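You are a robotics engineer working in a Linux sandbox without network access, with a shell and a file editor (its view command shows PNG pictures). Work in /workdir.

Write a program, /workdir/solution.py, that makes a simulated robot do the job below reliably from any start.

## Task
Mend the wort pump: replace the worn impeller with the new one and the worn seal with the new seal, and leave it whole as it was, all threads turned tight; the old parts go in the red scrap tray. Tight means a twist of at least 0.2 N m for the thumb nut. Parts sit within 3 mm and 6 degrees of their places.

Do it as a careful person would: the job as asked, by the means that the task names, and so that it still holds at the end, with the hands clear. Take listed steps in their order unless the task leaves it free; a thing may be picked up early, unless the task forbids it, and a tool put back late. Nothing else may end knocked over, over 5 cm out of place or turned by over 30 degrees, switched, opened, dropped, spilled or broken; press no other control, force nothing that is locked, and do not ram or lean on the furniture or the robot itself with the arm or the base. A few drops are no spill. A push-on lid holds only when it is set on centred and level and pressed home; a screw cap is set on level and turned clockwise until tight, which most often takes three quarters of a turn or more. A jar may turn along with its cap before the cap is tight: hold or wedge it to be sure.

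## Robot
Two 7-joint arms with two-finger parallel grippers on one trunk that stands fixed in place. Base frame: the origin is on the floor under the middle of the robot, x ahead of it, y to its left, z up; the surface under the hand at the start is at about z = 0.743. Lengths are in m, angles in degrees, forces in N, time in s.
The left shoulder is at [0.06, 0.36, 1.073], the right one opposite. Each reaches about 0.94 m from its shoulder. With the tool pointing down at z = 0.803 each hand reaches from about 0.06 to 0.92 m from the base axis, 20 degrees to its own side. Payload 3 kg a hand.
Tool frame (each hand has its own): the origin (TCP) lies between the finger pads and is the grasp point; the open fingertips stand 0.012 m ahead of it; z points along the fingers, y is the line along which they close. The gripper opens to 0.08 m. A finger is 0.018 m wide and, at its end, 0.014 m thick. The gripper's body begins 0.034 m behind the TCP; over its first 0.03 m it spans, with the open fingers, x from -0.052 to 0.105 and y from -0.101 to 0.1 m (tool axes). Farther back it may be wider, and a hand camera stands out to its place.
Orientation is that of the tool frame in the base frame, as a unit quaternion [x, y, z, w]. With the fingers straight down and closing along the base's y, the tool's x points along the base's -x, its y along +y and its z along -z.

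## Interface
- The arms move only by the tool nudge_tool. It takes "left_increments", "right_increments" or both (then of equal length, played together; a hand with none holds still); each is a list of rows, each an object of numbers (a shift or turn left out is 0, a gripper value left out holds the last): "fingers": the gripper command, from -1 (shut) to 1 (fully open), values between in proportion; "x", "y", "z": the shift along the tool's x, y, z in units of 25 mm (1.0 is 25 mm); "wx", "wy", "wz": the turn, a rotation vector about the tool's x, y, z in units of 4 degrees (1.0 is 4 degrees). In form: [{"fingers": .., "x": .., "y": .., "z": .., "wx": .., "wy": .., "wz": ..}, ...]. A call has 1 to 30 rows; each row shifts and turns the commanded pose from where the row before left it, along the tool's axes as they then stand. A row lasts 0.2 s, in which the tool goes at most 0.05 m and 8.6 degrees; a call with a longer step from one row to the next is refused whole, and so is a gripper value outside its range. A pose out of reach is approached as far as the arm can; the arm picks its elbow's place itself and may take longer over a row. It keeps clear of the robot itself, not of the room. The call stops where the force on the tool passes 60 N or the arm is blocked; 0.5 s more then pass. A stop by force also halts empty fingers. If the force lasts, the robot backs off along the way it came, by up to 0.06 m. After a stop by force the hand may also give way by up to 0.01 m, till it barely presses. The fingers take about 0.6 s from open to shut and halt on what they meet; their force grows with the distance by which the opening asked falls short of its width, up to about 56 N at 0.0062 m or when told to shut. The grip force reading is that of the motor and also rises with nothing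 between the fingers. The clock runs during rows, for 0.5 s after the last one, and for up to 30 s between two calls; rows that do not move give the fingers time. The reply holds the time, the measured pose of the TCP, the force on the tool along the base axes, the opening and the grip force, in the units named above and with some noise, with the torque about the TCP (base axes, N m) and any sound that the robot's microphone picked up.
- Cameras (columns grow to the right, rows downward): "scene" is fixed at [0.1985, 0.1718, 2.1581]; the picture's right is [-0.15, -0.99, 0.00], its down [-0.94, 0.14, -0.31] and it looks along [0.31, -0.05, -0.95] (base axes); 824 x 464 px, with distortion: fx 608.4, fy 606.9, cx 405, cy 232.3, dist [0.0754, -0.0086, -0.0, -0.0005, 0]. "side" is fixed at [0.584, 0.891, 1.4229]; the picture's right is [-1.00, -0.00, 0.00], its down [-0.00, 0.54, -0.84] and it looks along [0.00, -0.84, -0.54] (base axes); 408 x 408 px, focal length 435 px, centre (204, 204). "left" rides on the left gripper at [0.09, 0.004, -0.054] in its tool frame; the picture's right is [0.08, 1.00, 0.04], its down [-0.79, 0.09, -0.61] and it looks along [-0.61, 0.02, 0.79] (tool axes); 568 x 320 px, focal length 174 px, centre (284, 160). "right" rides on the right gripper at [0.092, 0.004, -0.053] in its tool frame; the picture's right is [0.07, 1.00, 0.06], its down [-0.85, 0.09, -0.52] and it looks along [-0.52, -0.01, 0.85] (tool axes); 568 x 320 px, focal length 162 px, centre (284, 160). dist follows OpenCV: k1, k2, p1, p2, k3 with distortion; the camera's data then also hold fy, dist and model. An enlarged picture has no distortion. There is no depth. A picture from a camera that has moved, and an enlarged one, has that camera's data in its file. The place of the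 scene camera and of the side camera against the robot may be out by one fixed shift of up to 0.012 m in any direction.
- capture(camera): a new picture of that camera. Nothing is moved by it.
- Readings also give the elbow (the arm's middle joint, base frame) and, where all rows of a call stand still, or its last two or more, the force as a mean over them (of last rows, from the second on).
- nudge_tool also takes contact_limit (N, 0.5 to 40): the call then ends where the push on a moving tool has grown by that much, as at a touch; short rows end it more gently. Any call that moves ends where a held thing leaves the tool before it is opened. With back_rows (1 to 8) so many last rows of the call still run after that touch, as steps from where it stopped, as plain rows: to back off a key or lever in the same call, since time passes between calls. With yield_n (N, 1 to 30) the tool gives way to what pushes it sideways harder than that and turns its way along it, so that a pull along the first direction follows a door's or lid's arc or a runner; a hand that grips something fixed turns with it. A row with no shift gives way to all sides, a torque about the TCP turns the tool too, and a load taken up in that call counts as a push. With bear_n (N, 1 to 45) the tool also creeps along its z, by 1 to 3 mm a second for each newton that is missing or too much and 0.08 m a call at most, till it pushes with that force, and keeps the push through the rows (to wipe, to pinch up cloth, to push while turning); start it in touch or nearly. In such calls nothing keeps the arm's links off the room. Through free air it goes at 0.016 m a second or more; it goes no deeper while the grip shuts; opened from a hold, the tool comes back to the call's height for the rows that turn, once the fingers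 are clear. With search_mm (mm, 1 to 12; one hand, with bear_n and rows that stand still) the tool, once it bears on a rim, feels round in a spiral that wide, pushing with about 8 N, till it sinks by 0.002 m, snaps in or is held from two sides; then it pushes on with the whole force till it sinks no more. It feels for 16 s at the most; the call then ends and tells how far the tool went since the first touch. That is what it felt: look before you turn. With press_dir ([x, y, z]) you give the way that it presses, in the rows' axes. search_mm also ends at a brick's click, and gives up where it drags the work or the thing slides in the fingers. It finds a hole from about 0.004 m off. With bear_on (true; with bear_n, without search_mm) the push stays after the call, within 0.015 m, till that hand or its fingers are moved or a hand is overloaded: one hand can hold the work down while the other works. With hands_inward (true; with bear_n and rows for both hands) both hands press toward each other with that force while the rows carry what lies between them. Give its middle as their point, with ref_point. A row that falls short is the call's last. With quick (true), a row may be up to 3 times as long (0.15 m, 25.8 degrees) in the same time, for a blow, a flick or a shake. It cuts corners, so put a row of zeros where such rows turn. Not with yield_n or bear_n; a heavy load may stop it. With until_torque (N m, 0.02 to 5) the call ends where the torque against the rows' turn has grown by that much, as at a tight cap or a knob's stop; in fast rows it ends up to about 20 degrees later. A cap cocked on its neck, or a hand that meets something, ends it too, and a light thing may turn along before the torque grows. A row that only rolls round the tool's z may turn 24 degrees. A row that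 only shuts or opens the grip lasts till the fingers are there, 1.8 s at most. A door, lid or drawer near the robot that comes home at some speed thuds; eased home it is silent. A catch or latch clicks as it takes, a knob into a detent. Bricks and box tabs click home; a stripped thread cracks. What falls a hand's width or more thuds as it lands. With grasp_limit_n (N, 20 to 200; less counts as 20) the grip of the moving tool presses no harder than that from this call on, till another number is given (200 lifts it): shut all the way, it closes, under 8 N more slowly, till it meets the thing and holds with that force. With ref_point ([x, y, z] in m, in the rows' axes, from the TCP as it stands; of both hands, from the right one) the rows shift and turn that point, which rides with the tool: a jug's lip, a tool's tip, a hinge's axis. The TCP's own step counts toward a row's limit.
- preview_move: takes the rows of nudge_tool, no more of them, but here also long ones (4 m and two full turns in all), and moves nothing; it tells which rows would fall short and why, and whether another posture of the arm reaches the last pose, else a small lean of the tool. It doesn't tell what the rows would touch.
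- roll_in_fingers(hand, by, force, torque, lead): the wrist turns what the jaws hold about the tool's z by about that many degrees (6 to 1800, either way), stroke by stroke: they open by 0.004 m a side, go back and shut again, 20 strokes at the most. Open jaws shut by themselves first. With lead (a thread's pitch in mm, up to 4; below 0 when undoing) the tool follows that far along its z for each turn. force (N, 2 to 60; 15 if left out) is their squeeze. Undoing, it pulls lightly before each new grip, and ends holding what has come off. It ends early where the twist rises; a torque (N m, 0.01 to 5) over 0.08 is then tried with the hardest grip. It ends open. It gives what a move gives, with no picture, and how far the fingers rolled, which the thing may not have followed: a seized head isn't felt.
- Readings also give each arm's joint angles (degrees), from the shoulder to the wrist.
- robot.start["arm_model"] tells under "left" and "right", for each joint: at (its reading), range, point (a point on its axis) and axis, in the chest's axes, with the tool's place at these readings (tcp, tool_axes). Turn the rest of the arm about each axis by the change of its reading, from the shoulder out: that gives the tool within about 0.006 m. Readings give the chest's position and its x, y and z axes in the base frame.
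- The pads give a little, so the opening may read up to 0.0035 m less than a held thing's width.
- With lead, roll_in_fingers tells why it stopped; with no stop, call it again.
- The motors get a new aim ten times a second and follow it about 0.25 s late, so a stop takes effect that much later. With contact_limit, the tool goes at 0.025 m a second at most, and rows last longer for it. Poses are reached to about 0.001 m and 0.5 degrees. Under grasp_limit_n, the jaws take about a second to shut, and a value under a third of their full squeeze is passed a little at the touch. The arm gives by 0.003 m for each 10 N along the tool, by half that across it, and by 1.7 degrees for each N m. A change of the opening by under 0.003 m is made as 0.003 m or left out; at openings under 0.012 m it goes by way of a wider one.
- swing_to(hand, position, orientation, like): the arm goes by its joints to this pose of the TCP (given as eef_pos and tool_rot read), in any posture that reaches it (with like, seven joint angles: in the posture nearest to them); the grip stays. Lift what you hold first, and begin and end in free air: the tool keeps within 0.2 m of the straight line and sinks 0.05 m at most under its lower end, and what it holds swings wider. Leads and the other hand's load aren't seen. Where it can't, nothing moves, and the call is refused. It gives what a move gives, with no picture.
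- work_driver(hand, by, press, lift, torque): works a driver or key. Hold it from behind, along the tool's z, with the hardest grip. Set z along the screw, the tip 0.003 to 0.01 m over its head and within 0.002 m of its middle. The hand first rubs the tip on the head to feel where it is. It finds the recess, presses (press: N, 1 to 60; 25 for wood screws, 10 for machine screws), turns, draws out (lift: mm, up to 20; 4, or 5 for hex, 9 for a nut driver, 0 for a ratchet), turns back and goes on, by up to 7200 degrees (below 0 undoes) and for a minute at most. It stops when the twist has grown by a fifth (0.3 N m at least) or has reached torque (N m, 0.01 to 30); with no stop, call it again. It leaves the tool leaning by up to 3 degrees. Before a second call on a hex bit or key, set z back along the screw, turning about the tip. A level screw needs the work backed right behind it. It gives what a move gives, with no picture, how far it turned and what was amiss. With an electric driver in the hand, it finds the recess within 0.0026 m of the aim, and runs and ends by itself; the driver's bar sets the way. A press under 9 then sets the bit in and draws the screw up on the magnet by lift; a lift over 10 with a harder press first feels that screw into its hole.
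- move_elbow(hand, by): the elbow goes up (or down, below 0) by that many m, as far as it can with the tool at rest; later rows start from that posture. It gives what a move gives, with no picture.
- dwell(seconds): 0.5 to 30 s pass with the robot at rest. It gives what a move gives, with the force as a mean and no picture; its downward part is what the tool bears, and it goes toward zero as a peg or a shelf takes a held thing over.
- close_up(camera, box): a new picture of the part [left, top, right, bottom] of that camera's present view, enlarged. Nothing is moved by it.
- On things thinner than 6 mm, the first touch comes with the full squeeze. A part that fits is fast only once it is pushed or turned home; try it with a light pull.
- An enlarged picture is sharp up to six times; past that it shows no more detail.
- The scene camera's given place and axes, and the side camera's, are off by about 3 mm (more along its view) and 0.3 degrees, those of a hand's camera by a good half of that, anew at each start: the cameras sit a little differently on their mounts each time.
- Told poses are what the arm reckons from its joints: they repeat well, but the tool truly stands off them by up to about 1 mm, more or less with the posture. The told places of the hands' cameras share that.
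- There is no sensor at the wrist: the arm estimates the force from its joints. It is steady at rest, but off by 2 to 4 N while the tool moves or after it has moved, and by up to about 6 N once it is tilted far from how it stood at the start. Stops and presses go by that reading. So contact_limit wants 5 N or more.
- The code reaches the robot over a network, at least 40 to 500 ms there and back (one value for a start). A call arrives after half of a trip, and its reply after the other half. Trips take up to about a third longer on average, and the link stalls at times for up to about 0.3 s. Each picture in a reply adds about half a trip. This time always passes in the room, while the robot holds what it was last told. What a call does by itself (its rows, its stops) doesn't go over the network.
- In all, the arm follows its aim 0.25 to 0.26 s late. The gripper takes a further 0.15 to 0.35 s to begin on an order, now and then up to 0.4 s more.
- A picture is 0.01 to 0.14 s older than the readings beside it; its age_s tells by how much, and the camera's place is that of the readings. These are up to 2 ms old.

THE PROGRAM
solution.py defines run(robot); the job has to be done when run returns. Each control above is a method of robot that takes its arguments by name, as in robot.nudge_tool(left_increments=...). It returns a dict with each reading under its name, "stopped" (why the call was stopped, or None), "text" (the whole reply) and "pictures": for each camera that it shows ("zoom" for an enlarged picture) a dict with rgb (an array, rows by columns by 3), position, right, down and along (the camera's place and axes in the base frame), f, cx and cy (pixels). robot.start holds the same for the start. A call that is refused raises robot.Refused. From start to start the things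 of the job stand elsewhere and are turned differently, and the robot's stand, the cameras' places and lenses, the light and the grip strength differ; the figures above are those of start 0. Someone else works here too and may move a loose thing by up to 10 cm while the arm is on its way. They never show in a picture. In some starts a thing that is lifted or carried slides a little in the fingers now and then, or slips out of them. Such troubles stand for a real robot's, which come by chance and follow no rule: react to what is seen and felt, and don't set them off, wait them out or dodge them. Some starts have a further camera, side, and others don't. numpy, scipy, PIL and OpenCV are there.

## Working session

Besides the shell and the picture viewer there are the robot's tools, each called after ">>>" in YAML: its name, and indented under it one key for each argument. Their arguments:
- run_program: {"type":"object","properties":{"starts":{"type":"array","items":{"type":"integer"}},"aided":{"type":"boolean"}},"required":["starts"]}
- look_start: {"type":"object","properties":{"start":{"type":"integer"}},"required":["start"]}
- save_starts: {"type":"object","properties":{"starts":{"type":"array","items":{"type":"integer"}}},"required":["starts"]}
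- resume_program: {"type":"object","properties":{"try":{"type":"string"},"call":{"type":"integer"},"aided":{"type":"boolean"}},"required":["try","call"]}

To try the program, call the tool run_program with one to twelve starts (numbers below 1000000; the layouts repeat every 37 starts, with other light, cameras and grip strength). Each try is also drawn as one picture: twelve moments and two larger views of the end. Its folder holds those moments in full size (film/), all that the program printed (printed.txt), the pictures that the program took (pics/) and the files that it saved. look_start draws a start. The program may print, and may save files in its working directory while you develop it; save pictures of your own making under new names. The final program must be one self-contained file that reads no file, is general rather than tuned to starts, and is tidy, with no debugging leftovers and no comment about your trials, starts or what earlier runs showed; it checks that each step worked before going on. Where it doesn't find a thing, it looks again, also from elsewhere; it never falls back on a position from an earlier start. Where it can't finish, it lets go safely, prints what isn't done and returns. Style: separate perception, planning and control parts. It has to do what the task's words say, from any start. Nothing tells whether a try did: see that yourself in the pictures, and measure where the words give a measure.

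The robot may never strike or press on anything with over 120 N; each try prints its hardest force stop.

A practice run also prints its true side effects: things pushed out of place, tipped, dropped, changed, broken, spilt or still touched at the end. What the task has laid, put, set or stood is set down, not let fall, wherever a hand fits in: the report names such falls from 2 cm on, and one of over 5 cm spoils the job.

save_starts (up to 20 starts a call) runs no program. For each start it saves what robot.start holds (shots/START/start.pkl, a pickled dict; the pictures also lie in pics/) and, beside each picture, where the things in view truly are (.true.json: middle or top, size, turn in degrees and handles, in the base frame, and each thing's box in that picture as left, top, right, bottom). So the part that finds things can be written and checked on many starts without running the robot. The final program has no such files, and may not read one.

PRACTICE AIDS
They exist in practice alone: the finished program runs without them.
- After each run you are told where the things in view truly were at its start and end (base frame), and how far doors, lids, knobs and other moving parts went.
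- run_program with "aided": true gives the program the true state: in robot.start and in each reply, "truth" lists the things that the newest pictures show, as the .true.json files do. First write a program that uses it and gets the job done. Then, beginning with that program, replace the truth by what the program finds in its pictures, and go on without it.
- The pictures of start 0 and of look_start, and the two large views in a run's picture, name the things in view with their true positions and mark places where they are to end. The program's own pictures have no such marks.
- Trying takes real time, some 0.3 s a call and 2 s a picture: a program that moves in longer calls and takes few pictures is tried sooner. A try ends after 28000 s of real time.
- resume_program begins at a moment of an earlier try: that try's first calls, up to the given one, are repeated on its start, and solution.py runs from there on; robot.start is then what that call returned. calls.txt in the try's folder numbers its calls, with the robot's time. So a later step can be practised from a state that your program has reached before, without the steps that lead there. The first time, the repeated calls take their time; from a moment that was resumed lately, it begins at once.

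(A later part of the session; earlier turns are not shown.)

```bash
cd /workdir && wc -l src/*.py && cat src/1_head.py src/2a_view.py
```

```text
   175 src/1_head.py
   191 src/2a_view.py
   337 src/2b_parts.py
   398 src/3_plan.py
   245 src/4_control.py
   380 src/5_handling.py
   388 src/6_job.py
  2114 total
"""Mend the wort pump: new impeller and seal in, worn ones in the scrap tray, cover back on and nuts tight.

After the model of the work come four parts: perception (pictures to places), planning (places to hand poses),
control (hand poses to robot calls) and the job, which strings them together and checks each step.
Lengths are in m and angles in degrees, in the robot's base frame.
"""
from collections import namedtuple
from functools import cached_property, partial
from itertools import permutations, product

import cv2
import numpy as np
from scipy import ndimage
from scipy.optimize import least_squares
from scipy.spatial.transform import Rotation

# ======================================================================================================
# Model
# ======================================================================================================

# The pump at scale 1; the scale is measured. *_Z are heights over the table.
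PLATE_R, PLATE_Z, FLANGE_R, FLANGE_Z = 0.09, 0.012, 0.063, 0.1295
SEAT_Z, SPIGOT_R, SPIGOT_Z, PIN_Z = 0.1343, 0.0247, 0.143, 0.156
STUD_CIRCLE, STUD_ANGLES, STUD_Z = 0.05145, np.array([180, 65, -65]), 0.160
BETWEEN_STUDS = np.array([22, 32, 43, 90, 137, 148, 158])
IMPELLER_Z, COVER_Z, INLET_R, BORE_R, LUG_R = 0.157, 0.2058, 0.0115, 0.0083, 0.0092
NUT_SEATED_Z, NUT_ENTERED_Z, PITCH = 0.1886, 0.195, 0.001

# Each kind of part at scale 1: its size, how wide it is between the fingers and how far below its top it is taken.
Kind = namedtuple('Kind', 'radius height top_radius foot_radius grip_width grip_depth')
NUT = Kind(0.0136, 0.0412, 0.0136, 0.0075, 0.026, 0.002)
COVER = Kind(0.073, 0.0665, 0.0127, 0.039, 0.023, 0.0152)
IMPELLER = Kind(0.0226, 0.0433, 0.0226, 0.0161, 0.044, -0.001)
SEAL = Kind(0.030, 0.005, 0.030, 0.030, 0.005, -0.0078)
# The tilts in which each kind comes to rest: upright, on its side and on its head.
LYING = 77.5
TILTS = {NUT: (0, LYING, 180), IMPELLER: (0, LYING, 180), COVER: (0, 106, 117), SEAL: (0,)}

# The surroundings, which do not scale.
ROUGH_TABLE_Z = 0.743
WORK_MIDDLE, WORK_REACH = (0.68, 0.0), (0.48, 0.85)       # the part of the room ahead that is looked at
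REST_H, TRAY_FLOOR, TRAY_H = 0.016, 0.004, 0.033

FINGERTIP = 0.012      # how far the fingertips stand ahead of the TCP
SIDES = ('left', 'right')
UP = np.array([0.0, 0.0, 1.0])

# A hand pose: the TCP, the turn about the vertical and the lean about the fingers' closing line.
Pose = namedtuple('Pose', 'pos yaw lean')
# Where a part belongs on the pump: the middle of its top and its yaw.
Seat = namedtuple('Seat', 'top yaw')
# The scrap tray: the middle of its floor, the heading of its long side and its size.
Tray = namedtuple('Tray', 'middle yaw length width')


class Trouble(Exception):
    """A step did not work."""


class Refusal(Trouble):
    """The robot refused a call."""


class Missing(Trouble):
    """A part was looked for everywhere in vain."""


class Pump:
    """The fixed body of the pump: the foot of its axis, its scale and the heading of the cover's outlet."""

    def __init__(self, foot, scale, outlet):
        self.foot, self.scale, self.outlet = foot, scale, outlet

    def axis(self, height):
        return self.foot + height * self.scale * UP

    def studs(self, height):
        return self.axis(height) + STUD_CIRCLE * self.scale * heading(self.outlet + STUD_ANGLES)

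    def carries(self, part):
        return bool(apart(part.top, self.foot) < FLANGE_R * self.scale and part.top[2] > self.axis(FLANGE_Z)[2])

    def between_studs(self, angle):
        """The nearest direction to this one in which fingers on either side of the axis clear the studs."""
        return angle + min(wrap(self.outlet + BETWEEN_STUDS - angle, 180), key=abs)


class Part:
    """A loose part as last known: the middle of its top, and its own axes, of which the last points up when it stands."""

    def __init__(self, name, kind, scale, seat=None, fitted=False):
        self.name, self.kind, self.scale = name, kind, scale
        self.radius, self.height, self.top_radius, self.foot_radius, self.grip_width, self.grip_depth = scale * np.array(kind)
        self.seat = seat
        self.top, self.axes = (seat.top, about_z(seat.yaw)) if seat else (None, np.eye(3))
        self.fitted = fitted        # whether it is on the pump
        self.felt = fitted          # whether its place is known better than one picture can tell
        self.lost = False           # whether it has to be searched for

    foot = property(lambda self: self.top - self.height * self.axes[:, 2])
    middle = property(lambda self: (self.top + self.foot) / 2)
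    yaw = property(lambda self: bearing(self.axes[:, 0]))
    tilt = property(lambda self: tilt_of(self.axes))
    worn = property(lambda self: self.name.startswith('worn'))
    fallen = property(lambda self: self.kind is not SEAL and self.tilt > 45)

    def rise(self, tilt):
        """How high the middle of its top is over its lowest point, at this tilt."""
        tilt = np.radians(tilt)
        return max(self.height * np.cos(tilt) + self.foot_radius * np.sin(tilt), self.top_radius * np.sin(tilt))


def heading(angle):
    """Level unit vectors at these angles from the x axis."""
    angle = np.radians(angle)
    return np.stack([np.cos(angle), np.sin(angle), np.zeros_like(angle)], axis=-1)


def bearing(vector):
    return float(np.degrees(np.arctan2(vector[1], vector[0])))


def wrap(angle, period=360):
    return (angle + period / 2) % period - period / 2


def unit(vectors):
    return vectors / np.linalg.norm(vectors, axis=-1, keepdims=True)


def at(point, z):
    """The point at height z over or under this one."""
    return np.array([point[0], point[1], z])


def apart(a, b):
    """Level distance."""
    return np.linalg.norm(np.asarray(a)[..., :2] - np.asarray(b)[..., :2], axis=-1)


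def about_z(angle):
    return np.column_stack([heading(float(angle)), heading(angle + 90.0), UP])


def about(axis, angle):
    return Rotation.from_rotvec(angle * axis, degrees=True).as_matrix()


def tilt_of(axes):
    return np.degrees(np.arccos(np.clip(axes[2, 2], -1, 1)))


def lean_of(tool):
    return np.degrees(np.arcsin(-tool[2, 0]))


def tool_axes(pose):
    return Rotation.from_euler('ZY', [pose.yaw, -pose.lean], degrees=True).as_matrix() @ np.diag([-1.0, 1.0, -1.0])


def shifted(pose, by):
    return pose._replace(pos=pose.pos + by)


def raised(pose, by):
    return shifted(pose, by * UP)


def line(start, end, step, turn):
    """Evenly spaced poses after start, up to end, no more than step and turn apart."""
    count = max(np.linalg.norm(end.pos - start.pos) / step, np.hypot(end.yaw - start.yaw, end.lean - start.lean) / turn)
    shares = np.linspace(0, 1, int(np.ceil(max(count, 1))) + 1)[1:]
    return [Pose(*(a + (b - a) * share for a, b in zip(start, end))) for share in shares]


# ======================================================================================================
# Perception
# ======================================================================================================

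# Weights on log red, green and blue: in these tones the wanted things stand out dark.
GREY, RED, NOT_BLUE = np.array([0.35, 0.45, 0.2]), np.array([0.7, 0.3, 0.0]), np.array([1.0, 0.0, -1.0])
# Brightness and, stressed, the two colour differences: for edges that may show in any of them.
ANY_TONE = np.array([GREY, [1.5, -1.5, 0], [0.6, 0.6, -1.2]]).T


class View:
    """A picture with its camera's geometry. hand is the TCP, tool axes and opening of the hand that took it."""

    def __init__(self, picture, error=0.0, hand=None):
        self.rgb = np.asarray(picture['rgb'], np.float32)
        self.place = np.asarray(picture['position']) + error
        self.axes = np.array([picture['right'], picture['down'], picture['along']])
        self.focal = np.array([picture['f'], picture.get('fy', picture['f'])])
        self.centre = np.array([picture['cx'], picture['cy']]) - 0.5
        self.dist = np.array(picture.get('dist', np.zeros(5)), float)
        self.hand = hand

    def depth(self, points):
        return (points - self.place) @ self.axes[2]

    def pixel_size(self, point):
        return max(self.depth(point), 0.02) / self.focal[0]

    def pixels(self, points):
        local = (points - self.place) @ self.axes.T
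        flat = local[..., :2] / np.maximum(local[..., 2:], 1e-3)
        if self.dist.any():
            k1, k2, p1, p2, k3 = self.dist
            r2 = np.minimum((flat * flat).sum(axis=-1, keepdims=True), 1.5)
            flat = flat * (1 + k1 * r2 + k2 * r2 ** 2 + k3 * r2 ** 3 + 2 * flat @ [[p2], [p1]]) + r2 * [p2, p1]
        return flat * self.focal + self.centre

    def at_height(self, point, z):
        """Where the line of sight through the point has this height."""
        return self.place + (point - self.place) * (z - self.place[2]) / (point[2] - self.place[2])

    @cached_property
    def tones(self):
        """Log colours: their differences do not depend on the light."""
        return np.log(cv2.GaussianBlur(self.rgb, (0, 0), 0.9) + 12)

    @cached_property
    def slopes(self):
        smooth, level = (cv2.GaussianBlur(self.rgb, (0, 0), blur) for blur in (0.9, 4))
        return [np.gradient(smooth, axis=axis) / (level + 20) for axis in (1, 0)]

    @cached_property
    def clear(self):
        """1 where the picture is not covered by the hand's own fingers or palm."""
        mask = np.ones(self.rgb.shape[:2], np.float32)
        if self.hand:
            pos, axes, opening = self.hand
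            blocks = [[(x, y, -0.034) for x in (-0.2, 0.022) for y in (-0.11, 0.11)]]
            for outline in (((0, 0.012), (0.015, 0.012), (0, -0.007), (0.016, -0.007)),
                            ((0.002, -0.007), (0.016, -0.007), (0.012, -0.034), (0.033, -0.034))):
                blocks += [[(x, sign * (opening / 2 + y), z) for x in (-0.01, 0.01) for y, z in outline]
                           for sign in (-1, 1)]
            for block in blocks:
                corners = self.pixels(pos + np.array(block) @ axes.T)
                cv2.fillConvexPoly(mask, cv2.convexHull(np.round(corners).astype(np.int32)), 0)
        return cv2.erode(mask, np.ones((5, 5), np.uint8), borderValue=0)

    def shows(self, points):
        return sample(self.clear, self.pixels(points)) > 0.5


def sample(image, pixels):
    """The image's values at these pixel coordinates."""
    grid = np.atleast_2d(pixels).astype(np.float32)
    values = cv2.remap(image, grid.reshape(-1, *grid.shape[-2:]), None, cv2.INTER_LINEAR, borderMode=cv2.BORDER_REPLICATE)
    return values.reshape(pixels.shape[:-1] + image.shape[2:])


def level_grid(middle, reach, step):
    """Points on a level square, or with two reaches an oblong, round the middle."""
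    x, y = (np.arange(-half, half + step / 2, step) for half in np.broadcast_to(reach, 2))
    return middle + np.stack(np.broadcast_arrays(x[:, None], y, 0.0), axis=-1)


# ---- Edges. Each has a point, a direction along the edge and one toward its lighter side (zero if not known).

def arc(radius, z, lighter=0, start=0, span=360, middle=0.0):
    """A level arc; lighter is 1 if the outside is the lighter, -1 if the inside is."""
    count = int(max(np.radians(span) * radius / 0.0015, span / 15, 1))
    angles = start + span * (np.arange(count) + 0.5) / count
    return np.stack([middle + radius * heading(angles) + z * UP, heading(angles + 90), lighter * heading(angles)], axis=1)


def straight(a, b, lighter=(0, 0, 0), step=0.0015):
    a, b = np.array(a, float), np.array(b, float)
    count = int(max(np.linalg.norm(b - a) / step, 1))
    points = a + (b - a) * ((np.arange(count) + 0.5) / count)[:, None]
    return np.stack(np.broadcast_arrays(points, unit(b - a), np.array(lighter, float)), axis=1)


def cylinder(radius, top, bottom, eye, lighter=0):
    """The outline of an upright cylinder as seen from the eye."""
    toward, half = bearing(eye), np.degrees(np.arccos(min(radius / np.hypot(*eye[:2]), 0.99)))
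    near, far = (toward - half, 2 * half), (toward + half, 360 - 2 * half)
    sides = [straight(radius * out + top * UP, radius * out + bottom * UP, lighter * out)
             for out in heading(toward + np.array([-half, half]))]
    return np.vstack([arc(radius, top, lighter, *(far if eye[2] > top else near)),
                      arc(radius, bottom, lighter, *(near if eye[2] > bottom else far))] + sides)


def unhidden(edges, eye, radius, heights):
    """The edges that are not behind level discs of this radius at these heights."""
    for z in heights:
        share = (z - edges[:, 0, 2]) / (eye[2] - edges[:, 0, 2])
        crossing = edges[:, 0] + share[:, None] * (eye - edges[:, 0])
        edges = edges[(share < 1e-6) | (share > 1) | (apart(crossing, (0, 0)) > radius + 0.001)]
    return edges


def carried(edges, pos, axes):
    """Edges given in a frame, in the base frame."""
    return edges @ axes.T + np.array([pos, np.zeros(3), np.zeros(3)])


def contrast(view, outline, tone, pos, axes, shifts):
    """How well an outline, roughly placed, shows at each of these shifts; 1 at best."""
    edges = carried(outline((view.place - pos) @ axes), pos, axes)
    edges = edges[::max(len(edges) // max(40, 20000 // len(shifts)), 1)]
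    across = unit(np.cross(edges[:, 1], edges[:, 0] - view.place)) * max(0.0011, view.pixel_size(pos))
    side = np.sign((across * edges[:, 2]).sum(axis=1))
    one, other = (view.pixels(edges[:, 0] + sign * across + shifts[:, None]) for sign in (1, -1))
    step = sample(view.tones, one) - sample(view.tones, other)
    step = np.where(side, side * (step @ tone), np.linalg.norm(step @ ANY_TONE, axis=-1) - 0.1)
    return (np.tanh(step / 0.2) * sample(view.clear, one)).mean(axis=1)


def match_edges(view, edges, tone, reach):
    """The best edge in the picture within reach (pixels) of each: its pixel, normal, weight and distance."""
    pixel = view.pixels(edges[:, 0])
    along, lighter = (view.pixels(edges[:, 0] + 1e-4 * edges[:, i]) - pixel for i in (1, 2))
    normal = unit(along[:, ::-1] * [1, -1] + 1e-12)
    side = np.sign((lighter * normal).sum(axis=1))[:, None]
    offsets = np.arange(-reach - 0.5, reach + 0.6, 0.25)
    probes = pixel[:, None] + offsets[:, None] * normal[:, None]
    slope = sum(sample(view.slopes[i], probes) * normal[:, i, None, None] for i in (0, 1))
    strength = np.where(side, side * (slope @ tone), np.linalg.norm(slope @ ANY_TONE, axis=-1))
    peaks = (strength[:, 1:-1] >= strength[:, 2:]) & (strength[:, 1:-1] > strength[:, :-2])
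    merit = peaks * strength[:, 1:-1] * (1 - 0.5 * (offsets[1:-1] / reach) ** 2)
    distance = offsets[1:-1][merit.argmax(axis=1)]
    weight = np.clip((merit.max(axis=1) - 0.008) / 0.025, 0, 1) * view.shows(edges[:, 0])
    return pixel + distance[:, None] * normal, normal, weight, np.abs(distance)


def fit_frame(views, outline, tone, pos, axes, spread, reach, basis=np.eye(3)):
    """Move a frame so that its edges lie on those in the pictures.

    outline(eye) gives the edges seen from that place, both in the frame. spread is how far the frame may be off:
    three shifts and three turns, along the basis. Returns the frame and the share of its edges that was found.
    """
    spread = np.concatenate([spread[:3], np.radians(spread[3:])])
    change = np.zeros(6)

    def frame(change):
        shift, turn = (change * spread).reshape(2, 3) @ basis.T
        return pos + shift, Rotation.from_rotvec(turn).as_matrix() @ axes

    def matches(reach):
        here, turned = frame(change)
        for view in views:
            edges = outline((view.place - here) @ turned)
            reach_px = max(reach / view.pixel_size(here), 2)
            yield (view, edges[:, 0], reach_px) + match_edges(view, carried(edges, here, turned), tone, reach_px)

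    def misfit(change, found):
        here, turned = frame(change)
        errors = [0.3 * change]
        for view, points, reach_px, pixel, normal, weight, _ in found:
            off = ((view.pixels(here + points @ turned.T) - pixel) * normal).sum(axis=1) / (0.3 * reach_px)
            errors.append(np.sign(off) * np.sqrt(weight * np.log1p(off * off)))
        return np.concatenate(errors)

    for step_reach in np.geomspace(reach, 0.0006, 5):
        change = least_squares(misfit, change, args=(list(matches(step_reach)),), method='lm', xtol=1e-4).x
    here, turned = frame(change)
    found = seen = 0
    for view, points, _, _, _, weight, distance in matches(0.002):
        found += (weight * (distance < max(0.0005 / view.pixel_size(here), 1.3))).sum()
        seen += max(view.shows(here + points @ turned.T).sum(), 0.7 * len(points))
    return here, turned, found / seen
```

```bash
cd /workdir && cat src/2b_parts.py
```

```text
# ---- Outlines of the parts at scale 1, from the middle of their tops: the round edges and those that show the yaw.

def side_on(eye):
    """Whether the eye is too low to make out a part's top. From as near as the holding hand, less height will do."""
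    return unit(eye)[2] < (0.4 if np.linalg.norm(eye) > 0.119 else -0.05)


def knob_edges(eye):
    """Seen from low down, the far edge is that of the knob's smaller top face."""
    edges = cylinder(0.0138, -0.002, -0.0137, eye, 1)
    if abs(eye[2]) > np.hypot(*eye[:2]):
        return edges
    return np.vstack([edges[edges[:, 0, 2] < -0.0021], arc(0.0122, 0, 1, bearing(eye) + 110, 140)])


def nut_edges(eye):
    return [knob_edges(eye), unhidden(cylinder(0.0075, -0.018, -0.0412, eye), eye, 0.0138, (-0.002, -0.0137))], []


def cover_edges(eye):
    """From above it shows the inlet's bore, and from below the drum's mouth."""
    hole, z = STUD_CIRCLE * heading(0.0), -0.058 if eye[2] > -0.06 else -0.0665
    lug = np.vstack([arc(0.0032, z, middle=hole), arc(LUG_R, z, 0, -120, 240, hole)]
                    + [straight((0.031, y, z), (0.045, y, z)) for y in (-0.008, 0.008)])
    flank = 0.008 * unit(np.cross(heading(0.0), eye + 0.053 * UP))
    limbs = np.vstack([carried(lug, np.zeros(3), about_z(angle)) for angle in STUD_ANGLES]
                      + [straight(side + (0.032, 0, -0.053), side + (0.07, 0, -0.053)) for side in (flank, -flank)])
    inlet, limbs = (unhidden(edges, eye, 0.03, np.linspace(-0.0357, -0.066, 7))
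                    for edges in (cylinder(INLET_R, 0, -0.0357, eye), limbs))
    if side_on(eye):
        return [inlet[::2], cylinder(0.03, -0.0357, -0.0665, eye)[::2]] + [arc(0.0255, z, 1)] * (z < -0.06), [limbs[::3]]
    body, limbs = (unhidden(edges, eye, INLET_R, np.linspace(0, -0.035, 8)) for edges in (arc(0.0302, -0.0357), limbs))
    return [arc(BORE_R, 0, 1), body[::2]], [limbs]


def impeller_edges(eye):
    """From above it shows its hub and vanes, from the side its disc and shank, and from below its foot."""
    toward, disc = bearing(eye), cylinder(0.0226, -0.01, -0.0115, eye)
    shank = unhidden(cylinder(0.0155, -0.0116, -0.0412, eye), eye, 0.0226, (-0.01, -0.0115))
    if unit(eye)[2] < -0.4:
        disc = unhidden(disc, eye, 0.0155, np.linspace(-0.012, -0.0412, 8))
        return [arc(0.0036, -0.0412, 1), arc(0.0155, -0.0412, 0, toward - 80, 160)[::2], disc[::2], shank[::2]], []
    if side_on(eye):
        return [arc(0.0226, z, 0, toward - 80, 160)[::3] for z in (-0.009, -0.0115)] + [shank[shank[:, 0, 2] < -0.012]], []
    spine = np.array([(0.0065, 0, 0), (0.0115, 0.0006, 0), (0.0165, 0.0036, 0), (0.0202, 0.0092, 0)]) @ about_z(23)
    vane = np.vstack([straight(a + 0.0011 * out, b + 0.0011 * out, -out) for a, b in zip(spine, spine[1:])
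                      for out in heading(bearing(b - a) + np.array([-90, 90]))])
    return ([arc(0.0032, 0.003, 1), arc(0.0065, 0.003, -1), disc[::2], shank[::2]],
            [carried(vane, np.zeros(3), about_z(angle)) for angle in range(0, 360, 60)])


def seal_edges(eye):
    return [cylinder(0.030, -0.0007, -0.0043, eye, 1), arc(0.0252, -0.0007, -1, bearing(eye) - 85, 170),
            arc(0.0252, -0.0043, -1, bearing(eye) + 95, 170)], []


def finger_edges(opening):
    """Where the black pads meet the light fingers, in the tool frame."""
    seams = [((0.0111, 0.008, -0.004), (0.0106, 0.0081, 0.009)), ((0.0079, 0.0067, -0.0071), (-0.0061, 0.0067, -0.0071))]
    return np.vstack([straight(*[(x, 0.0003 + sign * (opening / 2 + y), z) for x, y, z in seam], (0, sign, 0), 0.0007)
                      for seam in seams for sign in (-1, 1)])


EDGES = {NUT: nut_edges, COVER: cover_edges, IMPELLER: impeller_edges, SEAL: seal_edges}

Sighting = namedtuple('Sighting', 'top axes support')


def scaled(outline, scale):
    return lambda eye: outline(eye / scale) * np.array([[scale], [1], [1]])


def outline_of(part, round_only=False):
    """In the pump, the impeller's shank is out of sight."""
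    def outline(eye):
        round_edges, others = EDGES[part.kind](eye)
        edges = np.vstack(round_edges + ([] if round_only else others))
        return edges[edges[:, 0, 2] > -0.0116] if part.kind is IMPELLER and part.fitted else edges
    return scaled(outline, part.scale)


def yaws_of(part, axes):
    """The turns about its own axis that are worth trying. A fallen cover has one of the lugs beside its outlet on top."""
    if part.kind is COVER:
        return range(0, 360, 2) if axes[2, 2] > 0 else (-65, -58, -51, 51, 58, 65)
    return range(0, 60, 4) if part.kind is IMPELLER else (0,)


def tone_of(part):
    return NOT_BLUE if part.name == 'new seal' else RED


def box_of_shifts(reaches, step):
    ticks = [step * np.arange(-round(reach / step), round(reach / step) + 1) for reach in reaches]
    return np.stack(np.meshgrid(*ticks), axis=-1).reshape(-1, 3)


def distinct_best(scores, points, count, spacing):
    """The indices of the highest scores whose points lie apart."""
    chosen = []
    for index in np.argsort(scores)[::-1]:
        if np.all(np.linalg.norm(points[chosen] - points[index], axis=1) >= spacing):
            chosen.append(index)
        if len(chosen) == count:
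            break
    return chosen


def find_part(view, part, stances, shifts, spread, basis=np.eye(3), any_yaw=True):
    """Sightings of the part from among these stances (top, axes), each tried at these shifts; the best first.

    Worn vanes still tell the yaw, but are not in shape enough for the fine fit.
    """
    rough, whole, fine = (outline_of(part, round_only) for round_only in (any_yaw, False, part.worn))
    tone = tone_of(part)
    guesses = []
    for top, axes in stances:
        scores = contrast(view, rough, tone, top, axes, shifts)
        guesses += [(scores[i], top + shifts[i], axes) for i in distinct_best(scores, shifts, 2, 0.005)]
    sightings = []
    keys = np.array([[*top, *0.03 * axes[:, 2]] for _, top, axes in guesses])
    for _, top, axes in (guesses[i] for i in distinct_best([guess[0] for guess in guesses], keys, 4, 0.005)):
        if any_yaw:
            nudges = box_of_shifts((0.001, 0.001, 0), 0.001)
            axes = max((axes @ about_z(yaw) for yaw in yaws_of(part, axes)),
                       key=lambda turned: contrast(view, whole, tone, top, turned, nudges).max())
        sightings.append(Sighting(*fit_frame([view], fine, tone, top, axes, spread, 0.002, basis)))
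    return sorted(sightings, key=lambda sighting: -sighting.support)


def find_resting(view, part, tilt, place, reach):
    """Sightings of the part at rest with this tilt on the level surface through this place, within reach of it."""
    tile = min(reach, max(0.03, view.depth(place) / 20))
    middles = place + part.rise(tilt) * UP + box_of_shifts((reach - tile / 2, reach - tile / 2, 0), 2 * tile)
    middles = [middle for middle in middles if view.shows(middle + box_of_shifts((tile, tile, 0), tile)).any()]
    turn, play = (360, 0) if tilt % 180 == 0 else (6, 3) if part.kind is COVER else (10, 0)
    slants = [about_z(way) @ about(heading(90.0), -tilt) for way in range(0, 360, turn)]
    stances = [(middle + at(axes[:, 2], 0) * part.height / 2, axes) for middle, axes in product(middles, slants)]
    return find_part(view, part, stances, box_of_shifts((tile, tile, 0), 0.0015), (0.003, 0.003, 0, play, play, 3))


def find_drawn(view, part):
    """Sightings of a part that was drawn some way out of its seat and stuck there."""
    stances = [(part.seat.top + rise * UP, np.eye(3)) for rise in np.arange(0.008, 0.05, 0.003)]
    sightings = find_part(view, part, stances, box_of_shifts((0.002, 0.002, 0), 0.001), (0.001, 0.001, 0.003, 2, 2, 3))
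    return [sighting for sighting in sightings if sighting.top[2] > part.seat.top[2] + 0.005]


def find_ring(view, part, top, floors):
    """Sightings of a seal near this point. If it lies level about as high as one of the floors, it is taken to be on that."""
    slants = [np.eye(3)] + [about(way, tilt) for way in heading(np.arange(0, 360, 30)) for tilt in (12, 24)]
    sightings = find_part(view, part, [(top, axes) for axes in slants], box_of_shifts((0.024, 0.024, 0.009), 0.003),
                          (0.004, 0.004, 0.004, 10, 10, 0), any_yaw=False)
    for index, (top, axes, support) in enumerate(sightings):
        z = min(floors + part.height, key=lambda z: abs(z - top[2]))
        if abs(z - top[2]) < 0.005 and axes[2, 2] > 0.997:
            sightings[index] = Sighting(view.at_height(top, z), np.eye(3), support)
    return sightings


def find_held(view, part, top, axes):
    """Sightings of a part between the fingers, where it may have slid or swung from this place."""
    pos, tool, _ = view.hand
    swings = [about(tool[:, 1], angle) for angle in range(-30, 31, 6)]
    spread = (0.003, 0.003, 0.003, 8, 8, 0) if part.kind is SEAL else (0.003, 0.0003, 0.003, 0, 5, 2)
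    return find_part(view, part, [(pos + swing @ (top - pos), swing @ axes) for swing in swings],
                     box_of_shifts((0.009, 0, 0.009), 0.001) @ tool.T, spread, tool, any_yaw=False)


def camera_error(view):
    """How far a hand's camera truly sits from its told place, in tool axes, judged by the open fingers; or None."""
    pos, axes, opening = view.hand
    view.hand = None
    shifts = box_of_shifts((0.007,) * 3, 0.001)
    shift = shifts[contrast(view, lambda eye: finger_edges(opening), GREY, pos, axes, shifts).argmax()]
    seen, _, support = fit_frame([view], lambda eye: finger_edges(opening), GREY, pos + shift, axes,
                                 (0.005, 0.005, 0.005, 0, 0, 0), 0.0015)
    return (pos - seen) @ axes if support > 0.75 else None


# ---- The pump, the tray and the table.

def pump_from(knobs):
    """The pump whose studs lie nearest to these three knobs, the knobs in the studs' order, and the misfit."""
    studs = (STUD_CIRCLE * heading(STUD_ANGLES)) @ [1, 1j, 0]
    fits = []
    for order in permutations(knobs):
        places = np.array(order) @ [1, 1j, 0]
        turn, middle = np.polyfit(studs, places, 1)
        foot = np.array([middle.real, middle.imag, np.mean(order, axis=0)[2] - NUT_SEATED_Z * abs(turn)])
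        fits.append((Pump(foot, abs(turn), np.angle(turn, deg=True)), order, np.abs(middle + turn * studs - places).max()))
    return min(fits, key=lambda fit: fit[2])


def head_outline(pump):
    """The knobs and the inlet of the closed pump, from the top of the inlet."""
    def outline(eye):
        knobs = STUD_CIRCLE * heading(STUD_ANGLES) + (NUT_SEATED_Z - COVER_Z) * UP
        return np.vstack([arc(BORE_R, 0, 1)] + [carried(knob_edges(eye - knob), knob, np.eye(3)) for knob in knobs])
    return scaled(outline, pump.scale)


def pump_candidates(view):
    """Pumps that three dark knobs round a dark bore suggest, the likeliest first."""
    step = 0.002
    grid = level_grid(at(WORK_MIDDLE, ROUGH_TABLE_Z + NUT_SEATED_Z - 0.007), WORK_REACH, step)
    slope = np.array(np.gradient(sample(view.tones @ RED, view.pixels(grid)))) * view.shows(grid)
    slope /= np.hypot(*slope) + 0.04

    def roundness(radius):
        return sum(np.roll(way[0] * slope[0] + way[1] * slope[1], -np.round(radius / step * way[:2]).astype(int), (0, 1))
                   for way in heading(np.arange(0, 360, 15))) / 24

    knob, bore, places = roundness(NUT.radius), roundness(BORE_R).ravel(), grid.reshape(-1, 3)
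    scales, outlets = (values.ravel() for values in np.meshgrid(np.arange(0.86, 1.15, 0.02), np.arange(-180, 180, 1.5)))
    studs = STUD_CIRCLE * scales[:, None, None] * heading(outlets[:, None] + STUD_ANGLES)
    found = []
    for index in distinct_best(bore, places, 60, 0.01):
        inlet = view.at_height(places[index], ROUGH_TABLE_Z + COVER_Z)
        scores = sample(knob, (inlet + studs - grid[0, 0])[..., 1::-1] / step)
        scores = scores.sum(axis=1) + scores.min(axis=1) + bore[index]
        best = scores.argmax()
        found.append((scores[best], Pump(inlet - COVER_Z * scales[best] * UP, scales[best], outlets[best])))
    return [pump for _, pump in sorted(found, key=lambda entry: -entry[0])[:3]]


def measure_pump(views, pump, reach, depth):
    """The pump and the tops of its nuts, from a guess that may be off by reach, and by depth in height; or None."""
    def fit(outline, guess, reach):
        shifts = box_of_shifts((reach, reach, min(reach, depth)), 0.002)
        scores = sum(contrast(view, outline, RED, guess, np.eye(3), shifts) for view in views)
        spread = (0.003, 0.003, depth, 0, 0, 0)
        return Sighting(*fit_frame(views, outline, RED, guess + shifts[scores.argmax()], np.eye(3), spread, 0.002))

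    knobs = pump.studs(NUT_SEATED_Z)
    for step_reach in (reach, 0.004):
        seen = [fit(scaled(knob_edges, pump.scale), knob, step_reach) for knob in knobs]
        pump, knobs, misfit = pump_from([sighting.top for sighting in seen])
    inlet = fit(outline_of(Part('cover', COVER, pump.scale), True), pump.axis(COVER_Z), 0.002)
    if misfit > 0.0015 or np.mean([sighting.support for sighting in seen + [inlet]]) < 0.45:
        return None
    return Pump(at(pump.foot, inlet.top[2] - COVER_Z * pump.scale), pump.scale, pump.outlet), list(knobs)


def fixed_camera_error(view, rough, pump):
    """How far the camera that saw the rough pump in this view sits from its told place."""
    seen, _, _ = fit_frame([view], head_outline(pump), RED, rough.axis(COVER_Z), about_z(pump.outlet),
                           (0.005, 0.005, 0.005, 0, 0, 1), 0.003)
    return pump.axis(COVER_Z) - seen


def table_round(pump):
    return level_grid(pump.foot - [0.1, 0, 0], (0.18, 0.45), 0.01)


def hues(view, pump):
    """The picture's two colour differences, red to green and green to blue, less those of the table round the pump."""
    tones = cv2.GaussianBlur(view.tones, (0, 0), 0.7)
    hue, table = tones[..., :2] - tones[..., 1:], table_round(pump)
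    return hue - np.median(sample(hue, view.pixels(table))[view.shows(table)], axis=0)


def find_changes(before, view, z, step=0.004):
    """Places at this height where a fixed camera's picture has changed over about a part's width, the most changed first."""
    grid = level_grid(at(WORK_MIDDLE, z), WORK_REACH, step)
    change = cv2.GaussianBlur(np.log((view.rgb + 40) / (before.rgb + 40)), (0, 0), 1.2)
    change = np.linalg.norm((change - np.median(change, axis=(0, 1))) @ ANY_TONE, axis=-1).astype(np.float32)
    share = ndimage.gaussian_filter(1.0 * (sample(change, view.pixels(grid)) * view.shows(grid) > 0.12), 0.01 / step)
    peaks = (share > 0.25) & (share == ndimage.maximum_filter(share, 7))
    return grid[peaks][distinct_best(share[peaks], grid[peaks], 20, 0.025)]


def red_columns(view, pump, grid):
    """For points on the table: how red the picture is both there and at the height of the tray's rim, and if it shows them."""
    redness, shown = hues(view, pump)[..., 0], view.shows(grid) & view.shows(grid + TRAY_H * UP)
    return shown * np.minimum(*(sample(redness, view.pixels(grid + z * UP)) for z in (0.003, TRAY_H))), shown


def find_tray(view, pump, step=0.003):
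    """The red tray, or None."""
    grid = level_grid(at(WORK_MIDDLE, pump.foot[2]), WORK_REACH, step)
    redness, _ = red_columns(view, pump, grid)
    level = ndimage.minimum_filter(redness, 12).max()
    blobs, count = ndimage.label(ndimage.binary_opening(redness > max(0.55 * level, 0.15), np.ones((3, 3))))
    if not count:
        return None
    red = blobs == np.bincount(blobs[blobs > 0]).argmax()
    middle, sides, yaw = cv2.minAreaRect(grid[red][:, :2].astype(np.float32))
    if not (0.08 < min(sides) and max(sides) < 0.25 and red.sum() * step ** 2 > 0.8 * sides[0] * sides[1]):
        return None
    return Tray(at(middle, pump.foot[2] + TRAY_FLOOR), yaw + 90 * (sides[1] > sides[0]), max(sides), min(sides))


def find_tray_again(view, pump, tray, step=0.003):
    """The tray near its known place, or None. It may be partly hidden."""
    grid, patch = level_grid(at(tray.middle, pump.foot[2]), 0.24, step), level_grid(np.zeros(3), 0.15, step)
    redness, shown = red_columns(view, pump, grid)
    votes, fits = (np.clip((redness - np.median(redness[shown])) / 0.15 - 0.8, -0.5, 1) * shown).astype(np.float32), []
    for yaw in tray.yaw + np.arange(-90, 90, 3):
        beyond = (np.abs(patch @ about_z(yaw))[..., :2] - [tray.length / 2, tray.width / 2]).max(axis=-1)
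        shape = np.where(beyond < 0, 1, -1 * (beyond < 0.02)) / (beyond < 0).sum()
        scores = cv2.filter2D(votes, -1, shape, borderType=cv2.BORDER_CONSTANT)
        scores -= 0.3 * apart(grid, tray.middle) + 0.001 * abs(yaw - tray.yaw)
        fits.append((scores.max(), yaw, grid.reshape(-1, 3)[scores.argmax()]))
    score, yaw, middle = max(fits, key=lambda fit: fit[0])
    return tray._replace(middle=middle + TRAY_FLOOR * UP, yaw=yaw) if score > 0.35 else None


def map_table(views, pump, known):
    """Places well inside the table's edges, and posts (x, y, top, radius) for whatever stands on it besides the known.

    Space is empty where any camera sees the table's wood through it.
    """
    step, heights = 0.015, np.arange(0, 0.3, 0.015)
    grid = level_grid(at(WORK_MIDDLE, pump.foot[2]), WORK_REACH, step)
    space = grid[:, :, None] + heights[:, None] * UP
    empty = np.zeros(space.shape[:3], bool)
    for view in views:
        hue = hues(view, pump)
        wood = (np.abs(hue[..., 0]) < 0.11) & (hue.sum(axis=-1) > -0.15) & (view.tones[..., 0] > np.log(50))
        empty |= view.shows(space) & (sample(ndimage.uniform_filter(wood.astype(np.float32), 4), view.pixels(space)) > 0.9)
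    patches, _ = ndimage.label(ndimage.binary_opening(empty[:, :, 0]))
    bare = patches == np.bincount(patches[patches > 0]).argmax()
    table = cv2.fillConvexPoly(np.zeros(bare.shape, np.uint8), cv2.convexHull(np.argwhere(bare.T).astype(np.int32)), 1)
    inside = ndimage.distance_transform_edt(np.pad(table, 1))[1:-1, 1:-1] * step
    tops = np.where(empty.any(axis=2), heights[empty.argmax(axis=2)], heights[-1])
    tops = np.minimum(tops, 0.07 + 3 * step * ndimage.distance_transform_edt(tops > 0))
    standing = ndimage.binary_opening((tops > 0) & (inside > 0.02), np.ones((2, 2)))
    hidden = np.zeros(bare.shape, bool)
    for *top, radius in known:
        shade = np.linspace(top, views[0].at_height(np.array(top), pump.foot[2]), 5)
        hidden |= apart(grid[:, :, None], shade).min(axis=2) < radius + 0.025
    standing &= ~hidden
    posts = np.column_stack([grid[standing] + tops[standing, None] * UP, np.full(standing.sum(), 0.6 * step)])
    return grid[bare & (inside > 0.11)], posts
```

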